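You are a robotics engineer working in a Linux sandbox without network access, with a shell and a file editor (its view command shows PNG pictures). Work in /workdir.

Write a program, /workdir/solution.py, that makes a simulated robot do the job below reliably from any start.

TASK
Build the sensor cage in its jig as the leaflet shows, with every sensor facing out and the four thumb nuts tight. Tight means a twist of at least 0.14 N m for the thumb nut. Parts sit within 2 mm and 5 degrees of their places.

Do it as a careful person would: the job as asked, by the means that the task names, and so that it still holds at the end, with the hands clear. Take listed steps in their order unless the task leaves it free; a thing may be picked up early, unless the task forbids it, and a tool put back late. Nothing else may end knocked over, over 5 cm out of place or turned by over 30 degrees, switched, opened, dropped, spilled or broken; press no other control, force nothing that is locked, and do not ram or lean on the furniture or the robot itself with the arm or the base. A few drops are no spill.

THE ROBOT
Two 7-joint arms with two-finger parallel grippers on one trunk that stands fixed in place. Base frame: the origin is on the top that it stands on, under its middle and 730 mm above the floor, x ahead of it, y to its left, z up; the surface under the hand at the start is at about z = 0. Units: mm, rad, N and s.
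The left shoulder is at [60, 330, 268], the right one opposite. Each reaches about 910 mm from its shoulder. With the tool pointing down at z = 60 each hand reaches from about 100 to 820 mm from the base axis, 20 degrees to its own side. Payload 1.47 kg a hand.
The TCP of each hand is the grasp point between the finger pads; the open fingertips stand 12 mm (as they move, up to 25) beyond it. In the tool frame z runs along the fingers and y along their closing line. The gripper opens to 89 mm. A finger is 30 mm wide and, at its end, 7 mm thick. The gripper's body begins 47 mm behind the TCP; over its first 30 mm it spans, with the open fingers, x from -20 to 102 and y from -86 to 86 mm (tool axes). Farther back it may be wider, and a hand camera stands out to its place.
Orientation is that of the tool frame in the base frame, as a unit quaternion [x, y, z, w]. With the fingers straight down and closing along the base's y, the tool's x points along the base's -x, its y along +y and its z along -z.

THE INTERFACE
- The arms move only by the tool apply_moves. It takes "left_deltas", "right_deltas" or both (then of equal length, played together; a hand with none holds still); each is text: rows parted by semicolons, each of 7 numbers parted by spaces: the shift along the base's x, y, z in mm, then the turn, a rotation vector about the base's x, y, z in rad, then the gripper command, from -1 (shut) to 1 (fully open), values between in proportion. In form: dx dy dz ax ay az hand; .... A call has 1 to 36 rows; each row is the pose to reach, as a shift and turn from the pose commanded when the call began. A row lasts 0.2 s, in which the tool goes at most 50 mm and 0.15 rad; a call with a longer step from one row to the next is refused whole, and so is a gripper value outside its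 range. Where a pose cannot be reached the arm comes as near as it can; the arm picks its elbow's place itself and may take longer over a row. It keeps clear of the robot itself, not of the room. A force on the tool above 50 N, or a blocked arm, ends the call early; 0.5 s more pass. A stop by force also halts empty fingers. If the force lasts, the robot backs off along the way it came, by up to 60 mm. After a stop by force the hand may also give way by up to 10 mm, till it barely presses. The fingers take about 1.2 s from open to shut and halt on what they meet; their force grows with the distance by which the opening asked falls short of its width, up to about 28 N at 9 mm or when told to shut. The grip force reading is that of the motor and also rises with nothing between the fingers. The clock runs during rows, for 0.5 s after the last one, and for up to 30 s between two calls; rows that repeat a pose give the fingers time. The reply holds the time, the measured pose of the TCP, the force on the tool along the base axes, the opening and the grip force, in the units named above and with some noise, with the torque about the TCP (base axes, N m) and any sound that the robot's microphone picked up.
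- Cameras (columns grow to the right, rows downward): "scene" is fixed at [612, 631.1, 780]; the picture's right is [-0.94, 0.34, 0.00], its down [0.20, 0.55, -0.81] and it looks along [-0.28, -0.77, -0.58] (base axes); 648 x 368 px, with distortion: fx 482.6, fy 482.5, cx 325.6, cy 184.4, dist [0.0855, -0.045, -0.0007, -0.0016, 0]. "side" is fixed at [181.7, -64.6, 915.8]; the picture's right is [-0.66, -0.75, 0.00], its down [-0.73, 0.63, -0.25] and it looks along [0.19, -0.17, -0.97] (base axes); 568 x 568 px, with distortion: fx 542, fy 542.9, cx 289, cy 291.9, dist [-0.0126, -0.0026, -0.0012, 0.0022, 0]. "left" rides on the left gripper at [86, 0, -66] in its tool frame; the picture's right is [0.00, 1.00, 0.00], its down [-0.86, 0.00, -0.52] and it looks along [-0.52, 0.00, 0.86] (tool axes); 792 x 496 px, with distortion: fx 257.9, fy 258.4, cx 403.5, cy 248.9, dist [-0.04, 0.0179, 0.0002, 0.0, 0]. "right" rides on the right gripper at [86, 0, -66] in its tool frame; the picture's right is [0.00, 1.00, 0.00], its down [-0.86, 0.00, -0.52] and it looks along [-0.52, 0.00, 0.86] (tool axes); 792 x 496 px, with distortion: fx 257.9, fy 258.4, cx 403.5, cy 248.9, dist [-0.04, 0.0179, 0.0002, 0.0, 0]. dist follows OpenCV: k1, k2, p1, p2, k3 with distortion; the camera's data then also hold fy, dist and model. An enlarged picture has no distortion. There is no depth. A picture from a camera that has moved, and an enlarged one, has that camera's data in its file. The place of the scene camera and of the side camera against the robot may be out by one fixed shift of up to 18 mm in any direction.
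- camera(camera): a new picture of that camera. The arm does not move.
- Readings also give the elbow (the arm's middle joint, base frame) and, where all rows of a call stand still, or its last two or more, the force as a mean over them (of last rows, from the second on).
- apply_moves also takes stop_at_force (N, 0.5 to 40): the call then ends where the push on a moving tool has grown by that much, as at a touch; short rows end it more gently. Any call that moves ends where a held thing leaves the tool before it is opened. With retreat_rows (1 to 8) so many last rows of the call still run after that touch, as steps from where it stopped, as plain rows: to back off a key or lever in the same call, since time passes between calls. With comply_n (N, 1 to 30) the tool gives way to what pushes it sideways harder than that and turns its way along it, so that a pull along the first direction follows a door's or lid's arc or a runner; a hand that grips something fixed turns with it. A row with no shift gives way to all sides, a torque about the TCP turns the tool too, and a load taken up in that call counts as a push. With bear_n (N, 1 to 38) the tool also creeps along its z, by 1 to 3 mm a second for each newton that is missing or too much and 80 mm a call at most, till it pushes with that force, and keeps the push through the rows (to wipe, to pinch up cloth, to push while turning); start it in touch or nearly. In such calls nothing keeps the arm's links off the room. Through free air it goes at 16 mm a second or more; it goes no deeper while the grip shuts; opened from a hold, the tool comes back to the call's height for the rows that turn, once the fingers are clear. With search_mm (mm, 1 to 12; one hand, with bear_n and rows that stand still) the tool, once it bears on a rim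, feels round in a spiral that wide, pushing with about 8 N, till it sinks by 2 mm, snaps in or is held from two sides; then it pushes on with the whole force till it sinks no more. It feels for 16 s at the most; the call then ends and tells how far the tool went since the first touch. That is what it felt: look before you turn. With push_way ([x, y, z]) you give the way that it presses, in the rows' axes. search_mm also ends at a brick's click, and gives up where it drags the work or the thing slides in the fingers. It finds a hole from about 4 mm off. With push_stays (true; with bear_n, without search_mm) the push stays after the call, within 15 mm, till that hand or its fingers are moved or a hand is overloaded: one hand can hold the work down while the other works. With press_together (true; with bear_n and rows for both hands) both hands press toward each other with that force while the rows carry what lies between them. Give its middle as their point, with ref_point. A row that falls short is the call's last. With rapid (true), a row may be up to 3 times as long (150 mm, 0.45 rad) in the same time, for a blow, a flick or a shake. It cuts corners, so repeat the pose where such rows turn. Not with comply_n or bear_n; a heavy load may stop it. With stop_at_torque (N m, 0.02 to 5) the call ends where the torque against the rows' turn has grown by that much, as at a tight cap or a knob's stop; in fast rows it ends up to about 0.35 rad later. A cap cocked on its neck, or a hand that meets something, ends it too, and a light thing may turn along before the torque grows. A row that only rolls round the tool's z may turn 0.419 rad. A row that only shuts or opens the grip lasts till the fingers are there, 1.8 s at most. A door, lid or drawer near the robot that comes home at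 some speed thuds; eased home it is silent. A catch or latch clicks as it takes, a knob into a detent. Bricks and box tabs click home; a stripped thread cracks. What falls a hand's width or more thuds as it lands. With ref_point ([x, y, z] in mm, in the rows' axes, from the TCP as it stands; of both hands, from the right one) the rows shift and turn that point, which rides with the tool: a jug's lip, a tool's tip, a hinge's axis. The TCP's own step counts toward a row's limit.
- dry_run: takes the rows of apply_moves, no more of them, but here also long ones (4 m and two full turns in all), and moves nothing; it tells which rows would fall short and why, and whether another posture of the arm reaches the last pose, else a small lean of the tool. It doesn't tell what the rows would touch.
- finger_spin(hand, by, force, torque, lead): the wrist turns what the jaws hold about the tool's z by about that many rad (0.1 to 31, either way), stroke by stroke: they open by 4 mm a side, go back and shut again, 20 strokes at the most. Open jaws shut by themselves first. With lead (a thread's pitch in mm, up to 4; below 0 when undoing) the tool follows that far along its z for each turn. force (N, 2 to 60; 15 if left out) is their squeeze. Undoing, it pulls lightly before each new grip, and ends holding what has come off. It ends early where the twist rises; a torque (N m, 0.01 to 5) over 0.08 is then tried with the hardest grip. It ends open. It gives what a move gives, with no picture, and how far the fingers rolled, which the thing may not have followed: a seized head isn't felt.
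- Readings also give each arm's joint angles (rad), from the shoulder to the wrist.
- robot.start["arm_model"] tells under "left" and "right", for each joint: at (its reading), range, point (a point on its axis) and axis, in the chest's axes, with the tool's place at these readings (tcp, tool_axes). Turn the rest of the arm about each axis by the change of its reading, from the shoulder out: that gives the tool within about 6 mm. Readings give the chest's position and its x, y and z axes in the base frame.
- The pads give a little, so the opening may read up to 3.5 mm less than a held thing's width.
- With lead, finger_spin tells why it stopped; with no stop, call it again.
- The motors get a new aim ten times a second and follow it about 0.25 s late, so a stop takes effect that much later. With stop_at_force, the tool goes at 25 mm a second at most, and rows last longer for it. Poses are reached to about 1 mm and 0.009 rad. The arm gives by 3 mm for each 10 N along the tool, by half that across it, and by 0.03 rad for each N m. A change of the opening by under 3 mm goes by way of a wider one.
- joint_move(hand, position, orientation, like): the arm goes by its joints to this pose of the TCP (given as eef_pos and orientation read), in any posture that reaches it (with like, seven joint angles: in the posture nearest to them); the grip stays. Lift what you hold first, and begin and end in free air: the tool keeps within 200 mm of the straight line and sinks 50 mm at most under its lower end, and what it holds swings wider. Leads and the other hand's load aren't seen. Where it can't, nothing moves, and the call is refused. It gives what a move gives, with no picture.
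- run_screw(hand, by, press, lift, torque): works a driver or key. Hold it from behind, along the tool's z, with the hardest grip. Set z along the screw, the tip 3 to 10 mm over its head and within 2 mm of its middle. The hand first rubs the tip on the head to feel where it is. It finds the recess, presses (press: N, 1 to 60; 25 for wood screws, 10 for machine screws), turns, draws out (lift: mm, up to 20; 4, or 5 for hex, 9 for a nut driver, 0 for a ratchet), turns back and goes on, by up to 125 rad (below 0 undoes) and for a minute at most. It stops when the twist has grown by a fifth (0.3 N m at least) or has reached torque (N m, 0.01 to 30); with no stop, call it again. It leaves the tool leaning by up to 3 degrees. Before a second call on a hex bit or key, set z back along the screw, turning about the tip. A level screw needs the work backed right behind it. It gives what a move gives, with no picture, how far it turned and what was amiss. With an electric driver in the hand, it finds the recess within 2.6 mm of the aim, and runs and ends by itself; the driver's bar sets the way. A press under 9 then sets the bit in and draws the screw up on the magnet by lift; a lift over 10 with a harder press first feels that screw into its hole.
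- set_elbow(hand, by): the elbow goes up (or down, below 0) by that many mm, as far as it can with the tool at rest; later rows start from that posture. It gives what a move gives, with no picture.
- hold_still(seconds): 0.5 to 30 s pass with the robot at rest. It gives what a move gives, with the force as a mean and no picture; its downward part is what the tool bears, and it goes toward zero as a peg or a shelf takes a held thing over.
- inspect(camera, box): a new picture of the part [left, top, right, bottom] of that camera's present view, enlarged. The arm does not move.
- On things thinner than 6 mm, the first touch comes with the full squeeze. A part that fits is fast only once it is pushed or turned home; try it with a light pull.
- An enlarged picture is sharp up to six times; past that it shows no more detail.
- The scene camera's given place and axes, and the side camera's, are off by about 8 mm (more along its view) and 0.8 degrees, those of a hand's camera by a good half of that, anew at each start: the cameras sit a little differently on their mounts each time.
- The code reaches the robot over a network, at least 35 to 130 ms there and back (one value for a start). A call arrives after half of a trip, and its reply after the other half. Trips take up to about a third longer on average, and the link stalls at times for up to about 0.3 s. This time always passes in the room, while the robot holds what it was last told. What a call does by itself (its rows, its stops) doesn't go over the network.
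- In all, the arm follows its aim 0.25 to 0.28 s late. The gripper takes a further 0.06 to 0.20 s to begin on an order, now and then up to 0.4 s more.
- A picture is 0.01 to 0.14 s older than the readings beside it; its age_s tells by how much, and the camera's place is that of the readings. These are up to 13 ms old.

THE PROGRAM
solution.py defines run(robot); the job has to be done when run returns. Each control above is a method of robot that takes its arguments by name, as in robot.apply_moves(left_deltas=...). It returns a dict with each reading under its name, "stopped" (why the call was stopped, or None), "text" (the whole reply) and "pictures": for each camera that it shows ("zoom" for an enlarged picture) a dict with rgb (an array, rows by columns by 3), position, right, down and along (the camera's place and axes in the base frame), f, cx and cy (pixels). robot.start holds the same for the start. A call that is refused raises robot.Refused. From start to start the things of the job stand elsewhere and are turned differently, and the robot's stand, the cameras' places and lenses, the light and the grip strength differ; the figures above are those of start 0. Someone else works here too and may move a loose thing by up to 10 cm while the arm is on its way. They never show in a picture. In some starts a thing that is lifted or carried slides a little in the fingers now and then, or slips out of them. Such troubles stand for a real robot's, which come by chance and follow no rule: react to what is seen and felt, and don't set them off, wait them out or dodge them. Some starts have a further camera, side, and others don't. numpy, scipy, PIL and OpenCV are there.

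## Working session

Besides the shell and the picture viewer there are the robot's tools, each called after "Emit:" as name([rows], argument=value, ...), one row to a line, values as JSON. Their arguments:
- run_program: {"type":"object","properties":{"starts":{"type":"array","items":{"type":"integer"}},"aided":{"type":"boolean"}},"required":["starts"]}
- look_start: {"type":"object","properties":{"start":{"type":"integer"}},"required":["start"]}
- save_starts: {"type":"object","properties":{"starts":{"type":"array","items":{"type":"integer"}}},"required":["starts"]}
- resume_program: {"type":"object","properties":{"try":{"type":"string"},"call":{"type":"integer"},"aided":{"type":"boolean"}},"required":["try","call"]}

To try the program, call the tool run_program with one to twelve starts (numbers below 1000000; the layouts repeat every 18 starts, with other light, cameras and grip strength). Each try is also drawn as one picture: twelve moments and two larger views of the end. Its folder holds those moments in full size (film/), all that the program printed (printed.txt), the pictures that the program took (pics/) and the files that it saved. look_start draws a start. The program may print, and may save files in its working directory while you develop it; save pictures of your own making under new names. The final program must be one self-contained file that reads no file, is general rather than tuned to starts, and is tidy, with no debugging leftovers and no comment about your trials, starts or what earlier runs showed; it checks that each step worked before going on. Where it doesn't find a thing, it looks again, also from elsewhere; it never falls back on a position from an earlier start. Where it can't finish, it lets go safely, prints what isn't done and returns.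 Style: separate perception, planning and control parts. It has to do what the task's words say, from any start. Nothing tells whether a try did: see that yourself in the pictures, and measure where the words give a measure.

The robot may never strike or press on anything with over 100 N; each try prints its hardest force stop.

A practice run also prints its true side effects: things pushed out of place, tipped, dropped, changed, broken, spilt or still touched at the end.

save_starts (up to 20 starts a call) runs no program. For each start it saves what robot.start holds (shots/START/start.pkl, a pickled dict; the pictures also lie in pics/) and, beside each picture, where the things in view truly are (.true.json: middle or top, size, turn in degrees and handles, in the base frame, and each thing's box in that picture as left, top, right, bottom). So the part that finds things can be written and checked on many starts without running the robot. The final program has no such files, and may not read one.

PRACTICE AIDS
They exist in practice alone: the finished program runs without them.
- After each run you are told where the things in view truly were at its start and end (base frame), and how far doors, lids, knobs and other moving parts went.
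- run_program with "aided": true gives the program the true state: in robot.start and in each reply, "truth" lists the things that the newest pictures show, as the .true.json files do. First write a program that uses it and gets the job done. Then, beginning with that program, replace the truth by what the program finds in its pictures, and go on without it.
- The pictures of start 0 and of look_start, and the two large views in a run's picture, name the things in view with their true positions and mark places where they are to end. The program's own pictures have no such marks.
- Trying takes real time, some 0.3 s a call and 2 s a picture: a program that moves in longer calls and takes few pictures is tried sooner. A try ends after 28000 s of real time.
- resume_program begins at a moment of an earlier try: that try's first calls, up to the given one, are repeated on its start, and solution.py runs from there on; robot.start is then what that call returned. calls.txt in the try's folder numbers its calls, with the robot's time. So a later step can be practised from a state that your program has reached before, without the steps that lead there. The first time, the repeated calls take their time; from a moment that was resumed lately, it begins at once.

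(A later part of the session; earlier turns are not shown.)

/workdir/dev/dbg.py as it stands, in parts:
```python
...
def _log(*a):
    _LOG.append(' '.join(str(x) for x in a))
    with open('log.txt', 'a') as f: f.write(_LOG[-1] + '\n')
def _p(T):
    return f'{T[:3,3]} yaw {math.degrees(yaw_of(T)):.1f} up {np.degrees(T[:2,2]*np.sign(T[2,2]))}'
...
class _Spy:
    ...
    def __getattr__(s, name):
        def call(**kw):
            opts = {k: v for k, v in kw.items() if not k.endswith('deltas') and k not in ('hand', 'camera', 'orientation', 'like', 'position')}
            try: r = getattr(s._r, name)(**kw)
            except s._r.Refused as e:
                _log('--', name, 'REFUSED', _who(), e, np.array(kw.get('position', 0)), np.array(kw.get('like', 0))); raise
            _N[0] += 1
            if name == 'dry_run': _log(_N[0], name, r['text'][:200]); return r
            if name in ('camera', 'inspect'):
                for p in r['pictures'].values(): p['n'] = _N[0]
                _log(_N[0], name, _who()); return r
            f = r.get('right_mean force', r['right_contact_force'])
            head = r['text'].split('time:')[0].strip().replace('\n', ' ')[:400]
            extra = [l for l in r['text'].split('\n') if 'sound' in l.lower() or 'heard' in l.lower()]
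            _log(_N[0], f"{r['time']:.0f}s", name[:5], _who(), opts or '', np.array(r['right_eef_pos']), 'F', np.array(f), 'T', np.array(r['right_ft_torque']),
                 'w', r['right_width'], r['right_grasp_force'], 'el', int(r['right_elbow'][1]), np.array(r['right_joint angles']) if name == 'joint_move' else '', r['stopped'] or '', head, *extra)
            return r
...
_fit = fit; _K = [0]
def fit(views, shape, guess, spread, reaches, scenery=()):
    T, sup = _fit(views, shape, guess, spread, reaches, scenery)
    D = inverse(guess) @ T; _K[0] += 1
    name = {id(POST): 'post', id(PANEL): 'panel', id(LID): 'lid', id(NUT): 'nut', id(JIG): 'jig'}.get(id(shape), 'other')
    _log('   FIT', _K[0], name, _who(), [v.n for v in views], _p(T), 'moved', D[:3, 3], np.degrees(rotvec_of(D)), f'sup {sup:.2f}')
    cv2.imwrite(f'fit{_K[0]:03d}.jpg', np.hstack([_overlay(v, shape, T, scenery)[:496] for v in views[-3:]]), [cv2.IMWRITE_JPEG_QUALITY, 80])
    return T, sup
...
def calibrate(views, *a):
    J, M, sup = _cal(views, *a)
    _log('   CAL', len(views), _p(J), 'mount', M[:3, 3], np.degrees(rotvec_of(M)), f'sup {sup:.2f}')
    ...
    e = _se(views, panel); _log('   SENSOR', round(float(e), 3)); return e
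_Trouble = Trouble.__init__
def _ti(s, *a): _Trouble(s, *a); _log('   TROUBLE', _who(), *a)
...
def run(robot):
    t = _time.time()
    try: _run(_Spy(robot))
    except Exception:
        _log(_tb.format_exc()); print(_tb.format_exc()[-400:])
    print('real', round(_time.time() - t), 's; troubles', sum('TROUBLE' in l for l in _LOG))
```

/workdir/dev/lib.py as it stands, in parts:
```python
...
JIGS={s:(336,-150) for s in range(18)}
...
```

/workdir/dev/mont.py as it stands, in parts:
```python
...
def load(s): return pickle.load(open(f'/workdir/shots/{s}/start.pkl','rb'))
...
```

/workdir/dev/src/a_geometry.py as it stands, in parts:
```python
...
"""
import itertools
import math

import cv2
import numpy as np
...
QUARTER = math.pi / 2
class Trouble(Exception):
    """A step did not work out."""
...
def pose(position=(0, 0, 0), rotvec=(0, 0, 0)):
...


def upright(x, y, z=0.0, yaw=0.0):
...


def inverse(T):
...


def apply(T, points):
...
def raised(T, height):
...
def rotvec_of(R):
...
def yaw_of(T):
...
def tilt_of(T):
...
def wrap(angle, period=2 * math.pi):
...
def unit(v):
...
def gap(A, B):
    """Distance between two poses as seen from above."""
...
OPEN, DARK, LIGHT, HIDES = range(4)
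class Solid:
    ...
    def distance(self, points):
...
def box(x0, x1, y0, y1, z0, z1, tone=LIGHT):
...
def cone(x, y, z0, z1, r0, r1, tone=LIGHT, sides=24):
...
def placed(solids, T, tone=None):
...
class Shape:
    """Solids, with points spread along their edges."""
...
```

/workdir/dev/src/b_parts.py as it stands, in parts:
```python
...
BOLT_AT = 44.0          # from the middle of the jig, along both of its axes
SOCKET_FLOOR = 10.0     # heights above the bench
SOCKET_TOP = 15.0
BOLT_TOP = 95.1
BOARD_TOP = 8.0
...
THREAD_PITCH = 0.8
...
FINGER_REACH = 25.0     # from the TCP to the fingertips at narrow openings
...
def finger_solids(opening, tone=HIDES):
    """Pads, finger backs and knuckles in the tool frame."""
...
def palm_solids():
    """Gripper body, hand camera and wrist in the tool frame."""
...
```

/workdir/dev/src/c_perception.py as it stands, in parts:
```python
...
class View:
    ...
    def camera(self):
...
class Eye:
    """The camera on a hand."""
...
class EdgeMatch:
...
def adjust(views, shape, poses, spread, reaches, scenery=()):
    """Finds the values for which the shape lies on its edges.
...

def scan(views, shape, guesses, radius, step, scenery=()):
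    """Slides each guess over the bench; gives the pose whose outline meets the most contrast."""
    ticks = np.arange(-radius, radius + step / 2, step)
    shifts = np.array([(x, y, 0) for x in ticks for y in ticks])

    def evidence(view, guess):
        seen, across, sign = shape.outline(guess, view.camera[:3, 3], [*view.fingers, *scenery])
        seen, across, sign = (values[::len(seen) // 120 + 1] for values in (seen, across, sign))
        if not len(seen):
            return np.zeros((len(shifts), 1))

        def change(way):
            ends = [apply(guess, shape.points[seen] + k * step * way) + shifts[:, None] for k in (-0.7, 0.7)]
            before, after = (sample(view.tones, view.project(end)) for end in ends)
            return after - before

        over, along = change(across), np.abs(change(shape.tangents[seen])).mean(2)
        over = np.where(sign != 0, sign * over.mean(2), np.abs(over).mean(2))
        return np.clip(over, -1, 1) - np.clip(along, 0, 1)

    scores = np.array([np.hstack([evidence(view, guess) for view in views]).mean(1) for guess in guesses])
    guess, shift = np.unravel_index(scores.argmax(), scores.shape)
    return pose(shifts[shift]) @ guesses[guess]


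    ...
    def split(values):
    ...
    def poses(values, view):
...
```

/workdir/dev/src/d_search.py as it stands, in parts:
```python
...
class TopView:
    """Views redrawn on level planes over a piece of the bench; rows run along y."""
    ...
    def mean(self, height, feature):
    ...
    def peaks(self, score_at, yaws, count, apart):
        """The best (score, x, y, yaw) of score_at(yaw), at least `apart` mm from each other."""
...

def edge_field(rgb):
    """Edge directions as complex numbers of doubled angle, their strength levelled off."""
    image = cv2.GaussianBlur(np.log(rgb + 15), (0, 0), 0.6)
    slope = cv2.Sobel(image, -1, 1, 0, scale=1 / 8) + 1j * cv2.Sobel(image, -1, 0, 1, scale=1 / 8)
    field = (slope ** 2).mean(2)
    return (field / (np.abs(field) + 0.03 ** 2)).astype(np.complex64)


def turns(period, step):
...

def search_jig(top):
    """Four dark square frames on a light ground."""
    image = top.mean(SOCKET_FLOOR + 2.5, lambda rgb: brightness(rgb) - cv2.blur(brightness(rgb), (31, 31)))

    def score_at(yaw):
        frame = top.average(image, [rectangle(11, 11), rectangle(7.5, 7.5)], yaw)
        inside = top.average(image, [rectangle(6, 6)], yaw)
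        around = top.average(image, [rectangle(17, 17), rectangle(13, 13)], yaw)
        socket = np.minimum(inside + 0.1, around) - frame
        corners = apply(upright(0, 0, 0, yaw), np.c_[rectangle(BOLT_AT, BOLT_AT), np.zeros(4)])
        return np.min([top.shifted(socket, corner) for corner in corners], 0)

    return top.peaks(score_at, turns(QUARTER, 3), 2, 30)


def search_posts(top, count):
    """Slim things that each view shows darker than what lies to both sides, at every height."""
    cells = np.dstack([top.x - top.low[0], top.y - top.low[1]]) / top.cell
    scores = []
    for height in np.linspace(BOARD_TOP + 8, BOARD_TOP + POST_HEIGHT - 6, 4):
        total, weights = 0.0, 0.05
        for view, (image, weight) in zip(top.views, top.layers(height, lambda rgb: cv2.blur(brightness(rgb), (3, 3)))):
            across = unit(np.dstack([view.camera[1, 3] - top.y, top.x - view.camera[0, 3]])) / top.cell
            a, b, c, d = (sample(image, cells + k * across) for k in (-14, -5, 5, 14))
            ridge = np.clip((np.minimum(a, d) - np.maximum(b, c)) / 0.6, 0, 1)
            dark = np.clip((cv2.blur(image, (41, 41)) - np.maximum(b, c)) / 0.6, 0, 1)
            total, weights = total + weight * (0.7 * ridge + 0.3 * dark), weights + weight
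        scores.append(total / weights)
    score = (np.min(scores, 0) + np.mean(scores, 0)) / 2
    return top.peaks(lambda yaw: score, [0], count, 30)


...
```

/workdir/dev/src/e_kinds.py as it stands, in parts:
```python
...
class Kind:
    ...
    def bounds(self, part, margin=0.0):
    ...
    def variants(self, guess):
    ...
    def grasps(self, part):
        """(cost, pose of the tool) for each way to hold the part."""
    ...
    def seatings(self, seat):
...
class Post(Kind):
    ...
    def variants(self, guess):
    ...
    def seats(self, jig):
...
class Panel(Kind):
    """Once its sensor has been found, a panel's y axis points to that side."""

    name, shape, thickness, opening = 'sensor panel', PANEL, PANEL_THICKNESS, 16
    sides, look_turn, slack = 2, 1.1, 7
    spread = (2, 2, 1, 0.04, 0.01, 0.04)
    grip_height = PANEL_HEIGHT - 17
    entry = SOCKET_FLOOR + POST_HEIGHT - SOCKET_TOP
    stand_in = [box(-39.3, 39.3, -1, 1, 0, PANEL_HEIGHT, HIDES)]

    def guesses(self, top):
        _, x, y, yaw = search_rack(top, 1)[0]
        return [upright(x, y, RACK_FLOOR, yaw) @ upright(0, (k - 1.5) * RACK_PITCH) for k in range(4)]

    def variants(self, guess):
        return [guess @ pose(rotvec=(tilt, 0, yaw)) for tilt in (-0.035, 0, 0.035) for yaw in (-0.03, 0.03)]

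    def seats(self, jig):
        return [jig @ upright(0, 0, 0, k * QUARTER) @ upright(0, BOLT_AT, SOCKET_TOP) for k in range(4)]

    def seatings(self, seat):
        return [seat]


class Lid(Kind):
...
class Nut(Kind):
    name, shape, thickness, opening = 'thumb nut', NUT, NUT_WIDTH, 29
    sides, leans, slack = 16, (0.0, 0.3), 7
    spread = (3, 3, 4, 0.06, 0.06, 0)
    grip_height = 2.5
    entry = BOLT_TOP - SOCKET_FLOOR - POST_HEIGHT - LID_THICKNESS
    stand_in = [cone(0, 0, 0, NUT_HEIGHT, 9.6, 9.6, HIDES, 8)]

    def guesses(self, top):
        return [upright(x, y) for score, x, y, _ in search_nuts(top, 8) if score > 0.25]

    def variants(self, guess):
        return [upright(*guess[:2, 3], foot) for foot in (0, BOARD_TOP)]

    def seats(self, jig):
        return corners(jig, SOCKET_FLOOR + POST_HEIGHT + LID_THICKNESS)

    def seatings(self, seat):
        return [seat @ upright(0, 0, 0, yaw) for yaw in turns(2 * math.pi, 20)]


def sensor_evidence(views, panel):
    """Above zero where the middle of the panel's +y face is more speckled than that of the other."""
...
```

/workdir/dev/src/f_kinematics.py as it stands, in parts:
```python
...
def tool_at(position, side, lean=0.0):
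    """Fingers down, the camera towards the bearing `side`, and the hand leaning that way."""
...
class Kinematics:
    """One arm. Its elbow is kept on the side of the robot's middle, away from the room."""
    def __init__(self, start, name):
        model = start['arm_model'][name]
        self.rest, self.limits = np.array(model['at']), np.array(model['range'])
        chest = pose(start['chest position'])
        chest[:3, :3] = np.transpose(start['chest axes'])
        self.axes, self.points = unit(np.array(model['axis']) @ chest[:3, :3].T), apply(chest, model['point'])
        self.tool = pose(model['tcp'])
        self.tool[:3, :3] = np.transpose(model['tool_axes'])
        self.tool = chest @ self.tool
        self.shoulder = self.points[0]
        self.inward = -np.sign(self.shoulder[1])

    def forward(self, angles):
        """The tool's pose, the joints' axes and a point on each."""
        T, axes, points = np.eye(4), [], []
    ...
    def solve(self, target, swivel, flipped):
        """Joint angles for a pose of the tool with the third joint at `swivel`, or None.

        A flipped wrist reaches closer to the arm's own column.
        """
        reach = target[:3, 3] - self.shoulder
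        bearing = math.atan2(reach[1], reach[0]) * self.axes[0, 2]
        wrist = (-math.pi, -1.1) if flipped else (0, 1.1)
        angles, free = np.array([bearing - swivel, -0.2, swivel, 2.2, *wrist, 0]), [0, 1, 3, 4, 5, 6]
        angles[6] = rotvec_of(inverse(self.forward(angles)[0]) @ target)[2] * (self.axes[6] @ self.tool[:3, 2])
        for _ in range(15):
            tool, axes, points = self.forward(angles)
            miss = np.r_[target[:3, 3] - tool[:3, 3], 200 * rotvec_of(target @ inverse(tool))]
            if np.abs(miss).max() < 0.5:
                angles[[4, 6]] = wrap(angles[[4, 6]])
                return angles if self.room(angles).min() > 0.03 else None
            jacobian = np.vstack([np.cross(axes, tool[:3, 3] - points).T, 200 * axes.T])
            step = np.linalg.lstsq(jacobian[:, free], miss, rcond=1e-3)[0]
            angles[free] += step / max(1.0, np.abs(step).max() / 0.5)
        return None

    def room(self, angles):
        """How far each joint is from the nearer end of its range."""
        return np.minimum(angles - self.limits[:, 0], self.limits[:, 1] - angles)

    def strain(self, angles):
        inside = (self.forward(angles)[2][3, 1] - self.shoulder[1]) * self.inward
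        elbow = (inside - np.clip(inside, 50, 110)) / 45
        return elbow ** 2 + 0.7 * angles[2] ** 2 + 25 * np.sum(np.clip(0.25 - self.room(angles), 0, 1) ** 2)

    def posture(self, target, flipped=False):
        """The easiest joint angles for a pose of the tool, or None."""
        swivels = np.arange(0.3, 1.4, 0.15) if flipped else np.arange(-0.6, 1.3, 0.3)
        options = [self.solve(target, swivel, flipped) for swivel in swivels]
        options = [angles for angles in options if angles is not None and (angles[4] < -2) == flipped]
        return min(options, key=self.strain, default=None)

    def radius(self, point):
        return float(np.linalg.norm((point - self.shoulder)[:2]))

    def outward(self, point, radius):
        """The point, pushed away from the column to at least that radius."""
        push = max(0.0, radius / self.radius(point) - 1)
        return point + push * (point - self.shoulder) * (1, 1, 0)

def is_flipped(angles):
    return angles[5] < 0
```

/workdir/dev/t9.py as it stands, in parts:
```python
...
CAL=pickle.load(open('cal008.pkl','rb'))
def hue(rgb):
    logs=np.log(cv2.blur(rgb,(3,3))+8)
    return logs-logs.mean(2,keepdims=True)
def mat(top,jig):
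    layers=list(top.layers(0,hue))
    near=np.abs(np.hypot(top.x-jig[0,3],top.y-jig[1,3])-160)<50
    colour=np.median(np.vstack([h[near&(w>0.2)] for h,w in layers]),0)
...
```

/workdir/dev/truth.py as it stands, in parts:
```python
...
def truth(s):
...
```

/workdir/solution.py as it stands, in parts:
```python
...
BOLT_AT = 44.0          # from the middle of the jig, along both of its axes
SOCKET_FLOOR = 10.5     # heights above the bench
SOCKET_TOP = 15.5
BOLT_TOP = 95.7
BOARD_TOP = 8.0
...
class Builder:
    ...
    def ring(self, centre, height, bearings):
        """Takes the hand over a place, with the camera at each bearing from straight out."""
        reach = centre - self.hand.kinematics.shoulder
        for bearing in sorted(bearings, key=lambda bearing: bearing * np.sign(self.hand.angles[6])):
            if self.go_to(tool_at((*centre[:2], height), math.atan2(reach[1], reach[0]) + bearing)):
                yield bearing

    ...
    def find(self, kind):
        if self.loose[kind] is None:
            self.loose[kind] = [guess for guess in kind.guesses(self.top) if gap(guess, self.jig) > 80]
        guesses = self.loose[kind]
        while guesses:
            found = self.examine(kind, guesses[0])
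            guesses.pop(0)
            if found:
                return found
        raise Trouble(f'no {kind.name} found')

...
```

```bash
cd /workdir/dev; python - <<'E'
p='src/b_parts.py'; s=open(p).read()
s=s.replace("SOCKET_FLOOR = 10.0     # heights above the bench\nSOCKET_TOP = 15.0\nBOLT_TOP = 95.1","SOCKET_FLOOR = 10.5     # heights above the bench\nSOCKET_TOP = 15.5\nBOLT_TOP = 95.7")
open(p,'w').write(s)

p='src/a_geometry.py'; s=open(p).read()
s=s.replace("import itertools\n","import functools\nimport itertools\n")
s=s.replace("import math\n","import math\nfrom typing import NamedTuple\n")
open(p,'w').write(s)

p='src/f_kinematics.py'; s=open(p).read()
s=s.replace("""        self.inward = -np.sign(self.shoulder[1])
""","""        self.inward = -np.sign(self.shoulder[1])
        self.roll = np.sign(self.axes[6] @ self.tool[:3, 2])
        self.solved = {}
""")
a=s.index("        angles[6] = rotvec_of(inverse(self.forward"); b=s.index("        for _ in range(15)")
s=s[:a]+"        angles = self.rolled(angles, target)\n"+s[b:]
s=s.replace("return angles if self.room(angles).min() > 0.03 else None","return angles if self.room(angles)[:6].min() > 0.03 else None")
s=s.replace("""    def room(self, angles):""","""    def rolled(self, angles, target):
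        \"\"\"The angles with the last joint turned to suit the target.\"\"\"
        turn = yaw_of(inverse(self.forward(angles)[0]) @ target) * self.roll
        return np.r_[angles[:6], wrap(angles[6] + turn)]

    def room(self, angles):""")
s=s.replace("0.25 - self.room(angles), 0, 1)","0.25 - self.room(angles)[:6], 0, 1)")
a=s.index("    def posture("); b=s.index("    def radius(")
s=s[:a]+'''    def posture(self, target, flipped=False):
        """The easiest joint angles for a pose of the tool, or None."""
        key = (flipped, *np.round(target[:3, 3] / 3), *np.round(target[:3, 2] / 0.015))
        if key not in self.solved:
            swivels = np.arange(0.3, 1.4, 0.15) if flipped else np.arange(-0.9, 1.3, 0.3)
            options = [self.solve(target, swivel, flipped) for swivel in swivels]
            options = [angles for angles in options if angles is not None and is_flipped(angles) == flipped]
            self.solved[key] = min(options, key=self.strain, default=None)
        if self.solved[key] is None:
            return None
        angles = self.rolled(self.solved[key], target)
        return angles if self.room(angles)[6] > 0.06 else None

'''+s[b:]
s=s.replace("return angles[5] < 0","return abs(angles[4]) > 1.9")
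open(p,'w').write(s)

p='src/c_perception.py'; s=open(p).read()
a=s.index("def fit("); b=s.index("def scan(")
s=s[:a]+'''def fit(views, shape, guess, spread, reaches, scenery=(), frame=None):
    """The pose of a part near `guess`, and the share of its outline that bears it out.

    `spread` is for shifts along and turns about the axes of `frame`, or else the part's own.
    """
    frame = guess if frame is None else frame

    def moved(values):
        return frame @ pose(values[:3], values[3:]) @ inverse(frame) @ guess

    values, support = adjust(views, shape, lambda values, view: (moved(values), view.camera),
                             spread, reaches, scenery)
    return moved(values), support


'''+s[b:]
open(p,'w').write(s)
E
cat > src/g_planner.py <<'E'
# ======================================================================================
# Planning: choosing among poses of the hand
# ======================================================================================

CLEAR_HEIGHT = 118.0    # above all parts, loose or fitted
PALM = Shape(palm_solids(), 12).points


@functools.lru_cache(None)
def finger_points(opening):
    return Shape(finger_solids(opening, LIGHT), 5).points


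def above(tool, height):
    """The pose drawn back along the fingers up to that height."""
    return tool @ pose((0, 0, min(0.0, (height - tool[2, 3]) / tool[2, 2])))


def lifted(tool, height):
    """The pose raised straight up to that height."""
    return raised(tool, max(0.0, height - tool[2, 3]))


class Planner:
    """Keeps the hand off known things, and its bulk near the middle of the work, away from the room."""

    def __init__(self, kinematics):
        self.arm = kinematics
        self.own_body = [cone(*kinematics.shoulder[:2], 0, 330, 62, 62, sides=16), cone(0, 0, 0, 500, 45, 45, sides=12)]
        self.middle = kinematics.shoulder * (1, 1, 0) + (280, 100 * kinematics.inward, 0)

    @property
    def hub(self):
        """A place where the wrist has room to turn all round."""
        return self.arm.outward(self.middle, 300)

    def extent(self, tool):
        """How far the hand's body reaches out from the middle, and how near it comes to the robot's."""
        points = apply(tool, PALM)
        return (np.linalg.norm((points - self.middle)[:, :2], axis=1).max(),
                min(solid.distance(points).min() for solid in self.own_body))

    def risk(self, tool, obstacles=(), opening=30):
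        """The cost of having the hand at this pose; infinite where it would hit something."""
        out, near = self.extent(tool)
        palm, fingers = apply(tool, PALM), apply(tool, finger_points(opening))
        berths = [(near, 40), (palm[:, 2].min() - 5, 25)]
        for solid in obstacles:
            berths += [(solid.distance(palm).min() - 3, 15), (solid.distance(fingers).min(), 8)]
        if min(clearance for clearance, _ in berths) < 0.5:
            return math.inf
        return (max(0, out - 230) / 50) ** 2 + sum(3 * max(0, 1 - clearance / berth) ** 2 for clearance, berth in berths)

    def strain(self, poses, flipped):
        """The cost of going through these poses without a change of posture."""
        postures = []
        for target in poses:
            postures.append(self.arm.posture(target, flipped))
            if postures[-1] is None:
                return math.inf
        if np.ptp(postures, axis=0).max() > 2:
            return math.inf
        return max(self.arm.strain(angles) + 3 * max(0, 0.5 - self.arm.room(angles)[6]) for angles in postures)

    def effort(self, start, target, flipped):
        """The cost of getting from a posture to a pose that is in reach."""
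        return 0.15 * abs(self.arm.posture(target, flipped)[6] - start[6]) + 2.0 * (flipped != is_flipped(start))

    def is_clear(self, start, goal):
        """Whether the way by the joints keeps as clear of everything as its ends do."""
        tools = [self.arm.forward(angles)[0] for angles in np.linspace(start, goal, 15)]
        out, near = np.transpose([self.extent(tool) for tool in tools])
        heights = np.array([tool[2, 3] for tool in tools])
        return (out.max() < max(300, out[0] + 6, out[-1] + 6) and near.min() > min(25, near[0] - 4, near[-1] - 4)
                and heights.min() > min(heights[0], heights[-1]) - 6)

    def route(self, start, goal):
        """Postures to go through on the way. Turns that need room are made at the hub."""
        flips = is_flipped(start) != is_flipped(goal)
        if not flips and self.is_clear(start, goal):
            return []
        first, last = (np.r_[self.at_hub(is_flipped(angles))[:6], angles[6]] for angles in (start, goal))
        return list(np.linspace(first, last, 6 if flips else 2))

    def at_hub(self, flipped):
        place = self.hub + (0, 0, 230)
        if flipped:
            place[:2] = self.arm.shoulder[:2] + 250 * unit((place - self.arm.shoulder)[:2])
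        return self.arm.posture(tool_at(place, QUARTER * self.arm.inward), flipped)

    def looks(self, tool, flipped, best_turn):
        """Two poses with the camera swung to either side of where it is at this pose."""
        start, chosen = self.arm.posture(tool, flipped), []
        for sign in (-1, 1):
            options = [(math.inf, None)]
            for turn in (0.35, 0.7, 1.1, 1.5, 2.0):
                look = tool @ upright(0, 0, 0, sign * turn)
                if self.arm.posture(look, flipped) is not None:
                    options.append((self.risk(look) + self.effort(start, look, flipped) + 2 * (turn - best_turn) ** 2, look))
            chosen.append(min(options, key=lambda option: option[0])[1])
        return [look for look in chosen if look is not None]


E
cat > src/h_control.py <<'E'
# ======================================================================================
# Control
# ======================================================================================

class Dropped(Trouble):
    """The part has left the fingers."""


def between(start, end, share):
    T = pose(rotvec=rotvec_of(end @ inverse(start)) * share) @ start
    T[:3, 3] = start[:3, 3] + (end[:3, 3] - start[:3, 3]) * share
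    return T


class Hand:
    """One arm with its gripper. `aim` is the pose commanded, `pose` the one measured."""

    MOST_ROWS = 36
    WIDEST = 89.0

    def __init__(self, robot, name):
        self.robot, self.name = robot, name
        self.kinematics = Kinematics(robot.start, name)
        self.command, self.held_width = 1.0, None
        self.note(robot.start)

    def note(self, reply, aim=None):
        """Takes over the readings of a reply."""
        def reading(key):
            return np.array(reply[f'{self.name}_{key}'], float)

        self.pose = pose(reading('eef_pos'), Rotation.from_quat(reading('orientation')).as_rotvec())
        self.aim = self.pose if aim is None or reply['stopped'] else aim
        self.angles, self.opening = reading('joint angles'), float(reading('width'))
        self.force = reading('mean force' if f'{self.name}_mean force' in reply else 'contact_force')
        self.squeeze, self.stopped = float(reading('grasp_force')), reply['stopped']
        if self.held_width is not None and (self.opening < 0.45 * self.held_width or self.squeeze < 6):
            self.held_width = None
            raise Dropped('it slipped out of the fingers')

    def rows(self, poses):
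        rows = [[*(T[:3, 3] - self.aim[:3, 3]), *rotvec_of(T @ inverse(self.aim)), self.command] for T in poses]
        return {f'{self.name}_deltas': '; '.join(' '.join(f'{value:.4f}' for value in row) for row in rows)}

    def follow(self, poses, **options):
        """Goes through the poses, one a row. Tells whether nothing stopped it."""
        for first in range(0, len(poses), self.MOST_ROWS):
            part = poses[first:first + self.MOST_ROWS]
            self.note(self.robot.apply_moves(**self.rows(part), **options), part[-1])
            if self.stopped:
                return False
        return True

    def move(self, target, step=30.0, **options):
        """Goes straight there, `step` mm a row."""
        count = math.ceil(max(np.linalg.norm(target[:3, 3] - self.aim[:3, 3]) / step,
                              np.linalg.norm(rotvec_of(target @ inverse(self.aim))) / 0.13, 1))
        return self.follow([between(self.aim, target, (k + 1) / count) for k in range(count)] + [target], **options)

    def swing(self, target, angles):
        """Goes by the joints."""
        reply = self.robot.joint_move(hand=self.name, position=[float(v) for v in target[:3, 3]],
                                      orientation=[float(v) for v in Rotation.from_matrix(target[:3, :3]).as_quat()],
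                                      like=[float(v) for v in angles])
        self.note(reply, target)
        if self.stopped:
            raise Trouble(f'the arm was {self.stopped}')

    def set_opening(self, opening):
        """The fingers go there with the next move."""
        self.command, self.held_width = 2 * opening / self.WIDEST - 1, None

    def open(self, opening):
        self.set_opening(opening)
        self.follow([self.aim] * 3)

    def grip(self, width):
        """Shuts on a thing of that width."""
        self.open(0)
        if abs(self.opening - width) > min(3.0, 0.6 * width) or self.squeeze < 8:
            raise Trouble('the fingers did not shut on it')
        self.held_width = self.opening


E
cat > src/i_task.py <<'E'
# ======================================================================================
# The job
# ======================================================================================

class Plan(NamedTuple):
    cost: float
    grasp: np.ndarray
    flipped: bool
    seat: int = None
    seating: np.ndarray = None


class Builder:
    def __init__(self, robot):
        self.robot = robot
        self.hand, self.idle_hand = Hand(robot, 'right'), Hand(robot, 'left')
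        self.arm = self.hand.kinematics
        self.eye, self.planner = Eye(robot, self.hand), Planner(self.arm)
        self.kinds = [Post(), Panel(), Lid(), Nut()]
        self.jig, self.top = None, None
        self.loose = {kind: [] for kind in self.kinds}
        self.fitted = {kind: {} for kind in self.kinds}
        self.hang = FINGER_REACH

    # ---------------------------------------------------------------- getting about

    @property
    def height(self):
        return CLEAR_HEIGHT + max(self.hang, 50)

    def travel(self, target, flipped):
        hand, angles = self.hand, self.arm.posture(target, flipped)
        if angles is None:
            raise Trouble('a pose is out of reach')
        if hand.pose[2, 3] < self.height - 5:
            hand.move(above(hand.aim, self.height))
        try:
            for waypoint in self.planner.route(hand.angles, angles):
                hand.swing(self.arm.forward(waypoint)[0], waypoint)
            hand.swing(target, angles)
        except self.robot.Refused as refusal:
            raise Trouble(f'a move was refused: {refusal}')

    def obstacles(self, but=None):
        solids = [box(-66, 66, -66, 66, 0, 9).moved(self.jig), box(-55, 55, -55, 55, 0, BOLT_TOP).moved(self.jig)]
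        for kind, parts in self.loose.items():
            solids += [solid for part in parts if 16 < gap(part, but) < 200 for solid in placed(kind.stand_in, part)]
        return solids

    def scenery(self, but):
        known = [(kind, part) for kind in self.kinds for part in (*self.loose[kind], *self.fitted[kind].values())]
        return [solid for kind, part in known if 16 < gap(part, but) < 130 for solid in placed(kind.stand_in, part)]

    # ---------------------------------------------------------------- looking round

    def get_ready(self):
        left, right = self.idle_hand, self.hand
        rest = tool_at(left.kinematics.shoulder * (1, 1, 0) + (290, -30, 330), math.pi - 0.5)
        left.swing(rest, left.kinematics.posture(rest))
        right.open(4)
        angles = np.r_[self.arm.posture(tool_at((*self.planner.hub[:2], 320), QUARTER))[:6], right.angles[6]]
        right.swing(self.arm.forward(angles)[0], angles)

    def ring(self, centre, height, bearings):
        """Takes the hand over a place, with the camera at each bearing from straight out."""
        reach = centre - self.arm.shoulder
        for bearing in sorted(bearings, key=lambda bearing: bearing * np.sign(self.hand.angles[6])):
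            self.travel(tool_at((*centre[:2], height), math.atan2(reach[1], reach[0]) + bearing), False)
            yield bearing

    def look_round(self, bearings=np.arange(-2.5, 2.6, 1.0)):
        return [self.eye.wide() for _ in self.ring(self.planner.hub, 310, bearings)]

    def take_stock(self, views):
        self.top = TopView(views, self.jig[:2, 3] - (380, 340), self.jig[:2, 3] + (280, 380), 2.0)
        for kind in self.kinds:
            self.loose[kind] = [guess for guess in kind.guesses(self.top) if gap(guess, self.jig) > 70]

    def find_jig(self):
        eye, planner = self.eye, self.planner
        views = self.look_round((-2.1, 0, 2.1))
        seen = sight_jig(views, planner.hub, 280)
        planner.middle = seen[0][1][:3, 3]
        views = self.look_round()
        wide, sightings = zip(*sight_jig(views, planner.middle, 110))
        self.jig, eye.mount, support = calibrate(wide, sightings[0], eye.mount, (4, 3, 2, 1.5), sightings)
        outline = apply(self.jig, list(itertools.product((-56, 56), (-56, 56), (SOCKET_FLOOR, BOLT_TOP))))
        close = []
        for height, bearings in ((260, (-1, 1)), (175, (-2, 0, 2))):
            close += [eye.close(outline) for _ in self.ring(self.arm.outward(self.jig[:3, 3], 240), height, bearings)]
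        self.jig, eye.mount, support = calibrate(close, self.jig, eye.mount, (2, 1, 0.6, 0.4))
        for view in views:
            view.mount = eye.mount
        self.take_stock(views)

    # ---------------------------------------------------------------- picking

    def pick_plans(self, kind, part):
        planner, obstacles, plans = self.planner, self.obstacles(part), []
        for cost, grasp in kind.grasps(part):
            cost += planner.risk(grasp, obstacles, kind.opening)
            top = above(grasp, self.height)
            for flipped in (False, True) if cost < math.inf else ():
                strain = planner.strain([top, grasp], flipped)
                if strain < math.inf:
                    plans.append(Plan(cost + strain + 0.5 * flipped + planner.effort(self.hand.angles, top, flipped), grasp, flipped))
        return sorted(plans, key=lambda plan: plan.cost)

    def plan(self, kind, part):
        planner, best = self.planner, Plan(math.inf, None, False)
        for plan in self.pick_plans(kind, part):
            if plan.cost > best.cost - 0.5:
                break
            start = self.arm.posture(plan.grasp, plan.flipped)
            for number, seat in enumerate(kind.seats(self.jig)):
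                for seating in kind.seatings(seat) if number not in self.fitted[kind] else ():
                    goal = seating @ inverse(part) @ plan.grasp
                    cost = plan.cost + planner.strain([raised(goal, CLEAR_HEIGHT - seat[2, 3]), goal], plan.flipped)
                    if cost < best.cost:
                        cost += planner.risk(goal) + planner.effort(start, goal, plan.flipped)
                    if cost < best.cost:
                        best = plan._replace(cost=cost, seat=number, seating=seating)
        if best.grasp is None:
            raise Trouble(f'no way to carry the {kind.name}')
        return best

    def examine(self, kind, guess):
        plans = self.pick_plans(kind, guess)
        if not plans:
            return None
        views = []
        for look in self.planner.looks(above(plans[0].grasp, self.height), plans[0].flipped, kind.look_turn):
            self.travel(look, plans[0].flipped)
            views.append(self.eye.close(kind.bounds(guess, kind.slack + 4)))
        scenery = self.scenery(guess)
        part = scan(views, kind.shape, kind.variants(guess), kind.slack, 1.2, scenery)
        part, support = fit(views, kind.shape, part, kind.spread, (2.5, 1.5, 1, 0.6), scenery)
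        if isinstance(kind, Panel) and sensor_evidence(views, part) < 0:
            part = part @ upright(0, 0, 0, math.pi)
        return (part, views) if support > 0.45 else None

    def find(self, kind):
        for _ in range(2):
            guesses = self.loose[kind]
            while guesses:
                found = self.examine(kind, guesses[0])
                guesses.pop(0)
                if found:
                    return found
            self.take_stock(self.look_round())
        raise Trouble(f'no {kind.name} found')

    def pick(self, kind, part, views, plan):
        hand, grasp = self.hand, plan.grasp
        hold = inverse(grasp) @ part
        self.travel(above(grasp, self.height), plan.flipped)
        hand.set_opening(kind.opening)
        top = apply(part, kind.shape.points)[:, 2].max()
        hand.move(above(grasp, top + FINGER_REACH + 28))
        view = self.eye.close(kind.bounds(part, 6))
        if fit([view], kind.shape, part, np.array(kind.spread) / 4, (1, 0.6), self.scenery(part))[1] < 0.35:
            raise Trouble(f'the {kind.name} is no longer there')
        part, support = fit(views + [view], kind.shape, part, np.array(kind.spread) / 2, (1.5, 1, 0.6), self.scenery(part))
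        grasp = part @ inverse(hold)
        if isinstance(kind, (Post, Panel)):
            grasp = tool_at(apply(part, (0, 0, kind.grip_height + 12)) + (0, 0, FINGER_REACH - 12), yaw_of(grasp))
        hand.move(above(grasp, top + FINGER_REACH + 8))
        if not hand.move(grasp, 4, stop_at_force=6):
            raise Trouble('the fingers met something')
        hand.grip(kind.thickness)
        hold = inverse(hand.pose) @ part
        hold[1, 3] = 0
        if isinstance(kind, (Post, Panel)):
            hold[:3, :3] = np.round(hold[:3, :3])
        self.in_hand(kind, hold)
        self.hang = max(FINGER_REACH, apply(hold, kind.shape.points)[:, 2].max())
        hand.move(raised(hand.aim, 20), 4)
        hand.move(above(hand.aim, self.height))
        self.in_hand(kind, hold)
        return hold

    def in_hand(self, kind, hold):
        view = self.eye.close(kind.bounds(self.hand.pose @ hold, 10))
        part, support = fit([view], kind.shape, view.tool @ hold, (2, 0.5, 3, 0.01, 0.05, 0.01), (4, 2, 1, 0.6), frame=view.tool)
        return inverse(view.tool) @ part

    # ---------------------------------------------------------------- placing

    def place(self, kind, hold, plan):
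        hand, seat = self.hand, plan.seating
        goal = seat @ inverse(hold)
        self.travel(lifted(goal, self.height), plan.flipped)
        hand.move(raised(goal, kind.entry + 10))
        seen = self.in_hand(kind, hold)
        if np.linalg.norm(seen[:3, 3] - hold[:3, 3]) > 1.2:
            hold = seen
            goal = seat @ inverse(hold)
        hand.move(raised(goal, kind.entry + 4), 4)
        for offset in [(0, 0), (0, 0.6), (0, -0.6), (1, 0), (-1, 0), (0, 1.2), (0, -1.2), (2, 0), (-2, 0)]:
            aim = goal @ pose((*offset, 0))
            hand.move(raised(aim, kind.entry + 3), 2)
            hand.move(raised(aim, kind.entry - 6), 0.7, stop_at_force=5)
            if isinstance(kind, Nut) or hand.pose[2, 3] - goal[2, 3] < kind.entry - 4:
                break
        else:
            raise Trouble(f'the {kind.name} does not go in')
        if isinstance(kind, Nut):
            self.in_hand(kind, hold)
            hand.set_opening(kind.opening)
            hand.note(self.robot.finger_spin(hand=hand.name, by=6, force=15, torque=0.22, lead=THREAD_PITCH))
        else:
            if kind.entry > 20:
                hand.move(raised(goal, 8), 4, stop_at_force=12)
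            hand.move(raised(goal, -4), 1, stop_at_force=10)
        hand.open(kind.opening)
        self.hang = FINGER_REACH
        hand.move(lifted(hand.aim, self.height))
        view = self.eye.close(kind.bounds(seat, 10))
        part, support = fit([view], kind.shape, seat, (1, 1, 2, 0.01, 0.01, 0.04), (2, 1, 0.6), self.scenery(seat))
        self.fitted[kind][plan.seat] = part

    def build(self):
        self.get_ready()
        self.find_jig()
        for kind in self.kinds:
            troubles = 0
            while len(self.fitted[kind]) < len(kind.seats(self.jig)) and troubles < 2:
                try:
                    part, views = self.find(kind)
                    plan = self.plan(kind, part)
                    self.place(kind, self.pick(kind, part, views, plan), plan)
                except Trouble as trouble:
                    print(kind.name, trouble)
                    troubles += 1
                    self.hand.open(kind.opening)
                    self.hang = FINGER_REACH
                    self.robot.camera(camera='scene')
                    self.take_stock(self.look_round())


def run(robot):
    Builder(robot).build()


E
python - <<'E'
p='/workdir/dev/src/d_search.py'; s=open(p).read()
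s=s.replace('''def search_posts(top, count):''','''def sight_jig(views, around, radius):
    """(view, pose of the jig) for the views that agree on where it is, the clearest first."""
    found = [(*peak, view) for view in views
             for peak in search_jig(TopView([view], around[:2] - radius, around[:2] + radius, 1.5)) if peak[0] > 0.1]
    groups = [[peak for peak in found if math.hypot(peak[1] - x, peak[2] - y) < 25] for _, x, y, _, _ in found]
    group = max(groups, key=lambda group: sum(peak[0] for peak in group), default=[])
    return [(view, upright(x, y, 0, wrap(yaw, QUARTER))) for _, x, y, yaw, view in sorted(group, key=lambda peak: -peak[0])]


def search_posts(top, count):''')
open(p,'w').write(s)
p='/workdir/dev/src/e_kinds.py'; s=open(p).read()
s=s.replace("sides, look_turn, slack = 2, 1.1, 7","sides, look_turn, slack = 2, 1.1, 12")
s=s.replace("turns(2 * math.pi, 20)","turns(2 * math.pi, 22.5)")
open(p,'w').write(s)
p='/workdir/dev/dbg.py'; s=open(p).read()
s=s.replace("""def fit(views, shape, guess, spread, reaches, scenery=()):
    T, sup = _fit(views, shape, guess, spread, reaches, scenery)
    D = inverse(guess) @ T; _K[0] += 1""","""def fit(views, shape, guess, spread, reaches, scenery=(), frame=None):
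    T, sup = _fit(views, shape, guess, spread, reaches, scenery, frame)
    D = inverse(guess) @ T; _K[0] += 1
    if frame is not None:
        A, B = inverse(frame) @ guess, inverse(frame) @ T; D = B @ inverse(A); D[:3, 3] = B[:3, 3] - A[:3, 3]""")
s=s.replace("""            extra = [l for""","""            if name == 'finger_spin': head = ' | '.join(l for l in r['text'].split('\\n') if not l.startswith(('left', 'right_', 'chest', 'time')))[:500]
            extra = [l for""")
s=s.replace("'s; troubles'","'s; cpu', round(_time.process_time()), 'troubles'")
s=s.replace("_Trouble = Trouble","""_plan = Builder.plan
def plan(s, *a):
    p = _plan(s, *a); _log('   PLAN', round(p.cost, 2), _p(p.grasp), 'flipped' * p.flipped, 'seat', p.seat); return p
Builder.plan = plan
_Trouble = Trouble""")
open(p,'w').write(s)
E
cat > fake.py <<'E'
# offline check of planning over all layouts, from the true places
from lib import *
class R:
    Refused=RuntimeError
for s in range(18):
    R.start=pickle.load(open(f'/workdir/shots/{s}/start.pkl','rb'))
    b=Builder(R); b.jig=upright(*JIGS[s]); b.planner.middle=b.jig[:3,3]
    T=truth(s); t0=time.time(); out=[]
    for k in b.kinds:
        h={'corner post':38,'sensor panel':35,'slip ring panel':17,'thumb nut':6}[k.name]
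        b.loose[k]=[upright(t['centre'][0],t['centre'][1],t['centre'][2]-h,math.radians(t['yaw'])) for t in T if t['name']==k.name]
    b.hand.angles=b.planner.at_hub(False)
    for k in b.kinds:
        out.append('|')
        while b.loose[k]:
            part=b.loose[k].pop(0)
            try: p=b.plan(k,part)
            except Trouble: out.append(f'FAIL{part[:2,3]}'); continue
            b.fitted[k][p.seat]=p.seating
            goal=p.seating@inverse(part)@p.grasp
            a0=b.arm.posture(above(p.grasp,190),p.flipped); a1=b.arm.posture(lifted(goal,190),p.flipped)
            n=len(b.planner.looks(above(p.grasp,b.height),p.flipped,k.look_turn))
            out.append(f"{p.cost:.1f}{'F'*p.flipped}{'L'*(tilt_of(p.grasp)>.1)}{'h'*(len(b.planner.route(a0,a1))>0)}{'!'*(2-n)}")
            b.hand.angles=a1
    print(s,*out,f'{time.time()-t0:.0f}s')
E
python fake.py
```

```text
0 | 1.8 1.2 2.2 1.2 | 1.5 2.0 3.9 5.8 | 4.9L | 1.0 1.1 0.9 5.0FL 18s
1 | 1.6 0.8 2.7 1.3 | 2.2 1.5 2.1 2.4 | 2.4L | 0.6 2.0 4.0L 1.8L 13s
2 | 2.2 0.8 3.1 1.3 | 1.8 1.5 2.5 3.7 | 8.9Fh | 1.7F 2.0F 1.8FL 1.6FL 15s
3 | 1.0 0.9 1.4 0.9 | 3.5 2.5 2.5 2.3 | 1.0 | 1.7L 2.4 1.3 2.7 16s
4 | 0.9 1.1 0.9 1.0 | 1.0 1.7 2.9 5.3 | 2.5L | 2.7 1.9L 3.7L FAIL[ 150. -265.] 13s
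5 | 0.8 1.0 0.9 0.9 | 0.9 1.0 1.6 1.9 | 3.2L | 1.3L 0.7 0.6 2.2L 16s
6 | 1.3 0.7 1.6 0.8 | 0.8 1.0 1.7 2.1 | 5.8L | 1.2L 1.2 0.7 2.2 17s
7 | 1.1 0.9 1.5 0.6 | 1.3 1.9 2.5 3.6 | 2.2L | 3.6 3.4L 1.9L 2.3 19s
8 | 2.1 1.4 2.7 1.6 | 2.6 3.0 5.0 FAIL[ 434. -549.] | 2.0L | 0.8 5.9F 3.5FL 3.1FL 17s
9 | 1.3 0.8 2.8 1.7 | 1.2 1.9 3.1 4.7 | 3.3L | 2.1 1.4L 1.2 1.4 24s
10 | 1.9 0.9 2.6 1.8 | 3.9 19.3Fh 6.1 8.1h | 2.6L | 0.9 9.7L 4.9F 7.8 16s
11 | 1.9 1.3 3.1 15.3 | 1.3 1.5 4.5 6.1 | 7.0F | 1.9FL 4.1FL 4.3FLh 4.6L 17sTraceback (most recent call last):
  File "/workdir/dev/fake.py", line 23, in <module>
    out.append(f"{p.cost:.1f}{'F'*p.flipped}{'L'*(tilt_of(p.grasp)>.1)}{'h'*(len(b.planner.route(a0,a1))>0)}{'!'*(2-n)}")
                                                                                 ~~~~~~~~~~~~~~~^^^^^^^
  File "src", line 996, in route
  File "src", line 915, in is_flipped
TypeError: 'NoneType' object is not subscriptable
```

```bash
cd /workdir/dev; python - <<'E'
p='src/f_kinematics.py'; s=open(p).read()
a=s.index("    def posture("); b=s.index("    def radius(")
s=s[:a]+'''    def postures(self, target, flipped):
        """(strain, joint angles) for each place of the elbow, whatever the last joint's range allows."""
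        key = (flipped, *np.round(target[:3, 3] / 3), *np.round(target[:3, 2] / 0.015))
        if key not in self.solved:
            swivels = np.arange(0.15, 1.4, 0.2) if flipped else np.arange(-0.9, 1.3, 0.3)
            options = [self.solve(target, swivel, flipped) for swivel in swivels]
            self.solved[key] = target, [(self.strain(angles), angles) for angles in options
                                        if angles is not None and is_flipped(angles) == flipped]
        solved_for, options = self.solved[key]
        turn = yaw_of(inverse(solved_for) @ target) * self.roll
        return [(strain, np.r_[angles[:6], wrap(angles[6] + turn)]) for strain, angles in options]

    def easiest(self, target, flipped):
        """(strain, joint angles) for a pose of the tool; the strain is infinite where it is out of reach."""
        options = [(strain + 3 * max(0, 0.5 - self.room(angles)[6]), angles)
                   for strain, angles in self.postures(target, flipped) if self.room(angles)[6] > 0.08]
        return min(options, key=lambda option: option[0], default=(math.inf, None))

    def posture(self, target, flipped=False):
        return self.easiest(target, flipped)[1]

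'''+s[b:]
a=s.index("    def rolled("); b=s.index("    def room(")
s=s[:a]+s[b:]
s=s.replace("        angles = self.rolled(angles, target)\n","        angles[6] = yaw_of(inverse(self.forward(angles)[0]) @ target) * self.roll\n")
open(p,'w').write(s)

p='src/g_planner.py'; s=open(p).read()
a=s.index("        postures = []"); b=s.index("    def effort(")
s=s[:a]+'''        strains, postures = zip(*(self.arm.easiest(target, flipped) for target in poses))
        return max(strains) if max(strains) < math.inf and np.ptp(postures, axis=0).max() < 2 else math.inf

'''+s[b:]
s=s.replace("        return self.arm.posture(tool_at(place, QUARTER * self.arm.inward), flipped)","        return min(self.arm.postures(tool_at(place, 0), flipped), key=lambda option: option[0])[1]")
open(p,'w').write(s)

p='src/d_search.py'; s=open(p).read()
s=s.replace('''def edge_field(rgb):''','''def hue(rgb):
    logs = np.log(cv2.blur(rgb, (3, 3)) + 8)
    return logs - logs.mean(2, keepdims=True)


def edge_field(rgb):''')
s=s.replace('''def search_jig(top):''','''def free_room(top, jig):
    """For each cell, how far all round it there is nothing but the bare bench."""
    layers = list(top.layers(0, hue))
    round_jig = np.abs(np.hypot(top.x - jig[0, 3], top.y - jig[1, 3]) - 160) < 50
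    colour = np.median(np.vstack([hues[round_jig & (weight > 0.2)] for hues, weight in layers]), 0)
    bare = [(np.linalg.norm(hues - colour, axis=2) < 0.45 * np.linalg.norm(colour)) & (weight > 0.05)
            for hues, weight in layers]
    return ndimage.distance_transform_edt(np.sum(bare, 0) > 1) * top.cell


def search_jig(top):''')
open(p,'w').write(s)

p='src/e_kinds.py'; s=open(p).read()
s=s.replace("""    sides, leans, slack = 16, (0.0, 0.3), 7""","""    sides, leans, slack = 16, (0.0, 0.25, 0.45), 7""")
open(p,'w').write(s)

p='src/i_task.py'; s=open(p).read()
a=s.index("    def plan(self"); b=s.index("    def examine(")
s=s[:a]+'''    def spots(self):
        """Free places on the bench that are easy to work at, with their costs."""
        top, room = self.top, free_room(self.top, self.jig)
        reach = np.hypot(top.x - self.arm.shoulder[0], top.y - self.arm.shoulder[1])
        out = np.hypot(top.x - self.jig[0, 3], top.y - self.jig[1, 3])
        score = np.minimum(room, 60) - np.clip(250 - reach, 0, None) / 2 - np.abs(out - 150) / 6
        return [((60 - value) / 20, upright(x, y)) for value, x, y, _ in top.peaks(lambda yaw: score, [0], 3, 60)]

    def plan(self, kind, part):
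        planner, best = self.planner, Plan(math.inf, None, False)
        targets = [(0, number, seating) for number, seat in enumerate(kind.seats(self.jig))
                   if number not in self.fitted[kind] for seating in kind.seatings(seat)]
        if isinstance(kind, (Nut, Post)):
            targets += [(6 + cost, None, spot @ upright(0, 0, 0, yaw)) for cost, spot in self.spots() for yaw in turns(2 * math.pi, 45)]
        obstacles = self.obstacles(part)
        for plan in self.pick_plans(kind, part):
            if plan.cost > best.cost - 0.5:
                break
            start = self.arm.posture(plan.grasp, plan.flipped)
            for cost, number, seating in targets:
                goal = seating @ inverse(part) @ plan.grasp
                cost += plan.cost
                if cost > best.cost or (isinstance(kind, Nut) and number is not None and tilt_of(goal) > 0.05):
                    continue
                cost += planner.strain([raised(goal, CLEAR_HEIGHT - seating[2, 3]), goal], plan.flipped)
                if cost < best.cost:
                    cost += planner.risk(goal, obstacles if number is None else ()) + planner.effort(start, goal, plan.flipped)
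                if cost < best.cost:
                    best = plan._replace(cost=cost, seat=number, seating=seating)
        if best.grasp is None:
            raise Trouble(f'no way to carry the {kind.name}')
        return best

'''+s[b:]
s=s.replace('''    def place(self, kind, hold, plan):''','''    def set_down(self, kind, hold, plan):
        hand, goal = self.hand, plan.seating @ inverse(hold)
        self.travel(lifted(goal, self.height), plan.flipped)
        hand.move(raised(goal, 15))
        hand.move(raised(goal, -4), 1.5, stop_at_force=4)
        hand.open(kind.opening)
        self.hang = FINGER_REACH
        hand.move(above(hand.aim, self.height))
        self.loose[kind].insert(0, plan.seating)

    def place(self, kind, hold, plan):''')
s=s.replace("""                    self.place(kind, self.pick(kind, part, views, plan), plan)""","""                    hold = self.pick(kind, part, views, plan)
                    (self.set_down if plan.seat is None else self.place)(kind, hold, plan)""")
open(p,'w').write(s)
s=open('fake.py').read()
s=s.replace("    b.hand.angles=b.planner","    b.spots=lambda:[(0,b.jig@upright(140,0))]\n    b.hand.angles=b.planner")
s=s.replace("{'!'*(2-n)}","{'!'*(2-n)}{'S'*(p.seat is None)}").replace("            b.fitted[k][p.seat]=p.seating\n","            if p.seat is None: b.loose[k].insert(0,p.seating)\n            else: b.fitted[k][p.seat]=p.seating\n")
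s=s.replace("range(18)","map(int,sys.argv[1:])")
open('fake.py','w').write(s)
E
export OMP_NUM_THREADS=1; (timeout 500 python fake.py 0 1 2 3 4 5 6 7 8 > /tmp/a.txt 2>&1 & timeout 500 python fake.py 9 10 11 12 13 14 15 16 17 > /tmp/b.txt 2>&1; wait); cat /tmp/a.txt /tmp/b.txt
```

```text
0 | 1.9 1.1 1.9 1.2 | 1.9 2.5 3.9 5.8 | 4.9L | 1.0 1.1 0.9 5.6 20s
1 | 1.5 0.6 2.5 1.0 | 2.7 1.5 2.1 2.4 | 2.4L | 0.6 2.0 9.5 2.1 24s
2 | 2.2 0.8 3.0 1.0 | 2.3 1.5 2.5 3.7 | 8.8Fh | 1.7F 2.0F 2.3F 3.3 29s
3 | 0.8 0.7 1.4 0.7 | 4.0 2.5 2.5 2.3 | 1.0 | 2.2 2.7 1.4 2.7 26s
4 | 0.7 1.1 0.9 0.8 | 1.3 1.7 2.9 5.3 | 2.5L | 2.7 2.6 4.4 9.6LS 1.0 18s
5 | 0.7 0.9 0.9 0.8 | 1.1 1.0 1.6 1.9 | 3.2L | 2.0 0.7 0.5 2.6 20s
6 | 1.3 0.7 1.7 0.8 | 1.1 1.0 1.7 2.1 | 5.8L | 2.1 1.3 0.8 2.2 19s
7 | 0.9 0.7 1.3 0.6 | 1.3 1.9 2.5 3.6 | 2.2L | 3.6 4.3 2.3 2.2 27s
8 | 1.9 1.0 2.5 1.6 | 2.6 3.0 5.0 FAIL[ 434. -549.] | 2.0L | 0.8 6.0F 4.2 1.1 23s
9 | 1.2 0.5 2.6 1.4 | 1.6 1.9 3.1 4.7 | 3.3L | 2.1 2.1 1.2 1.4 28s
10 | 1.7 0.9 2.6 1.8 | 3.9 20.1Fh 6.1 6.8 | 3.0L | 0.9 11.7 5.1F 7.8 31s
11 | 1.7 1.3 3.1 7.6S 6.4Fh | 3.3 1.5 3.9 6.6 | 7.0F | 2.4F 4.4Fh 4.0 2.1 25s
Traceback (most recent call last):
  File "/workdir/dev/fake.py", line 25, in <module>
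    out.append(f"{p.cost:.1f}{'F'*p.flipped}{'L'*(tilt_of(p.grasp)>.1)}{'h'*(len(b.planner.route(a0,a1))>0)}{'!'*(2-n)}{'S'*(p.seat is None)}")
                                                                                 ~~~~~~~~~~~~~~~^^^^^^^
  File "src", line 1008, in route
  File "src", line 933, in is_flipped
TypeError: 'NoneType' object is not subscriptable
```

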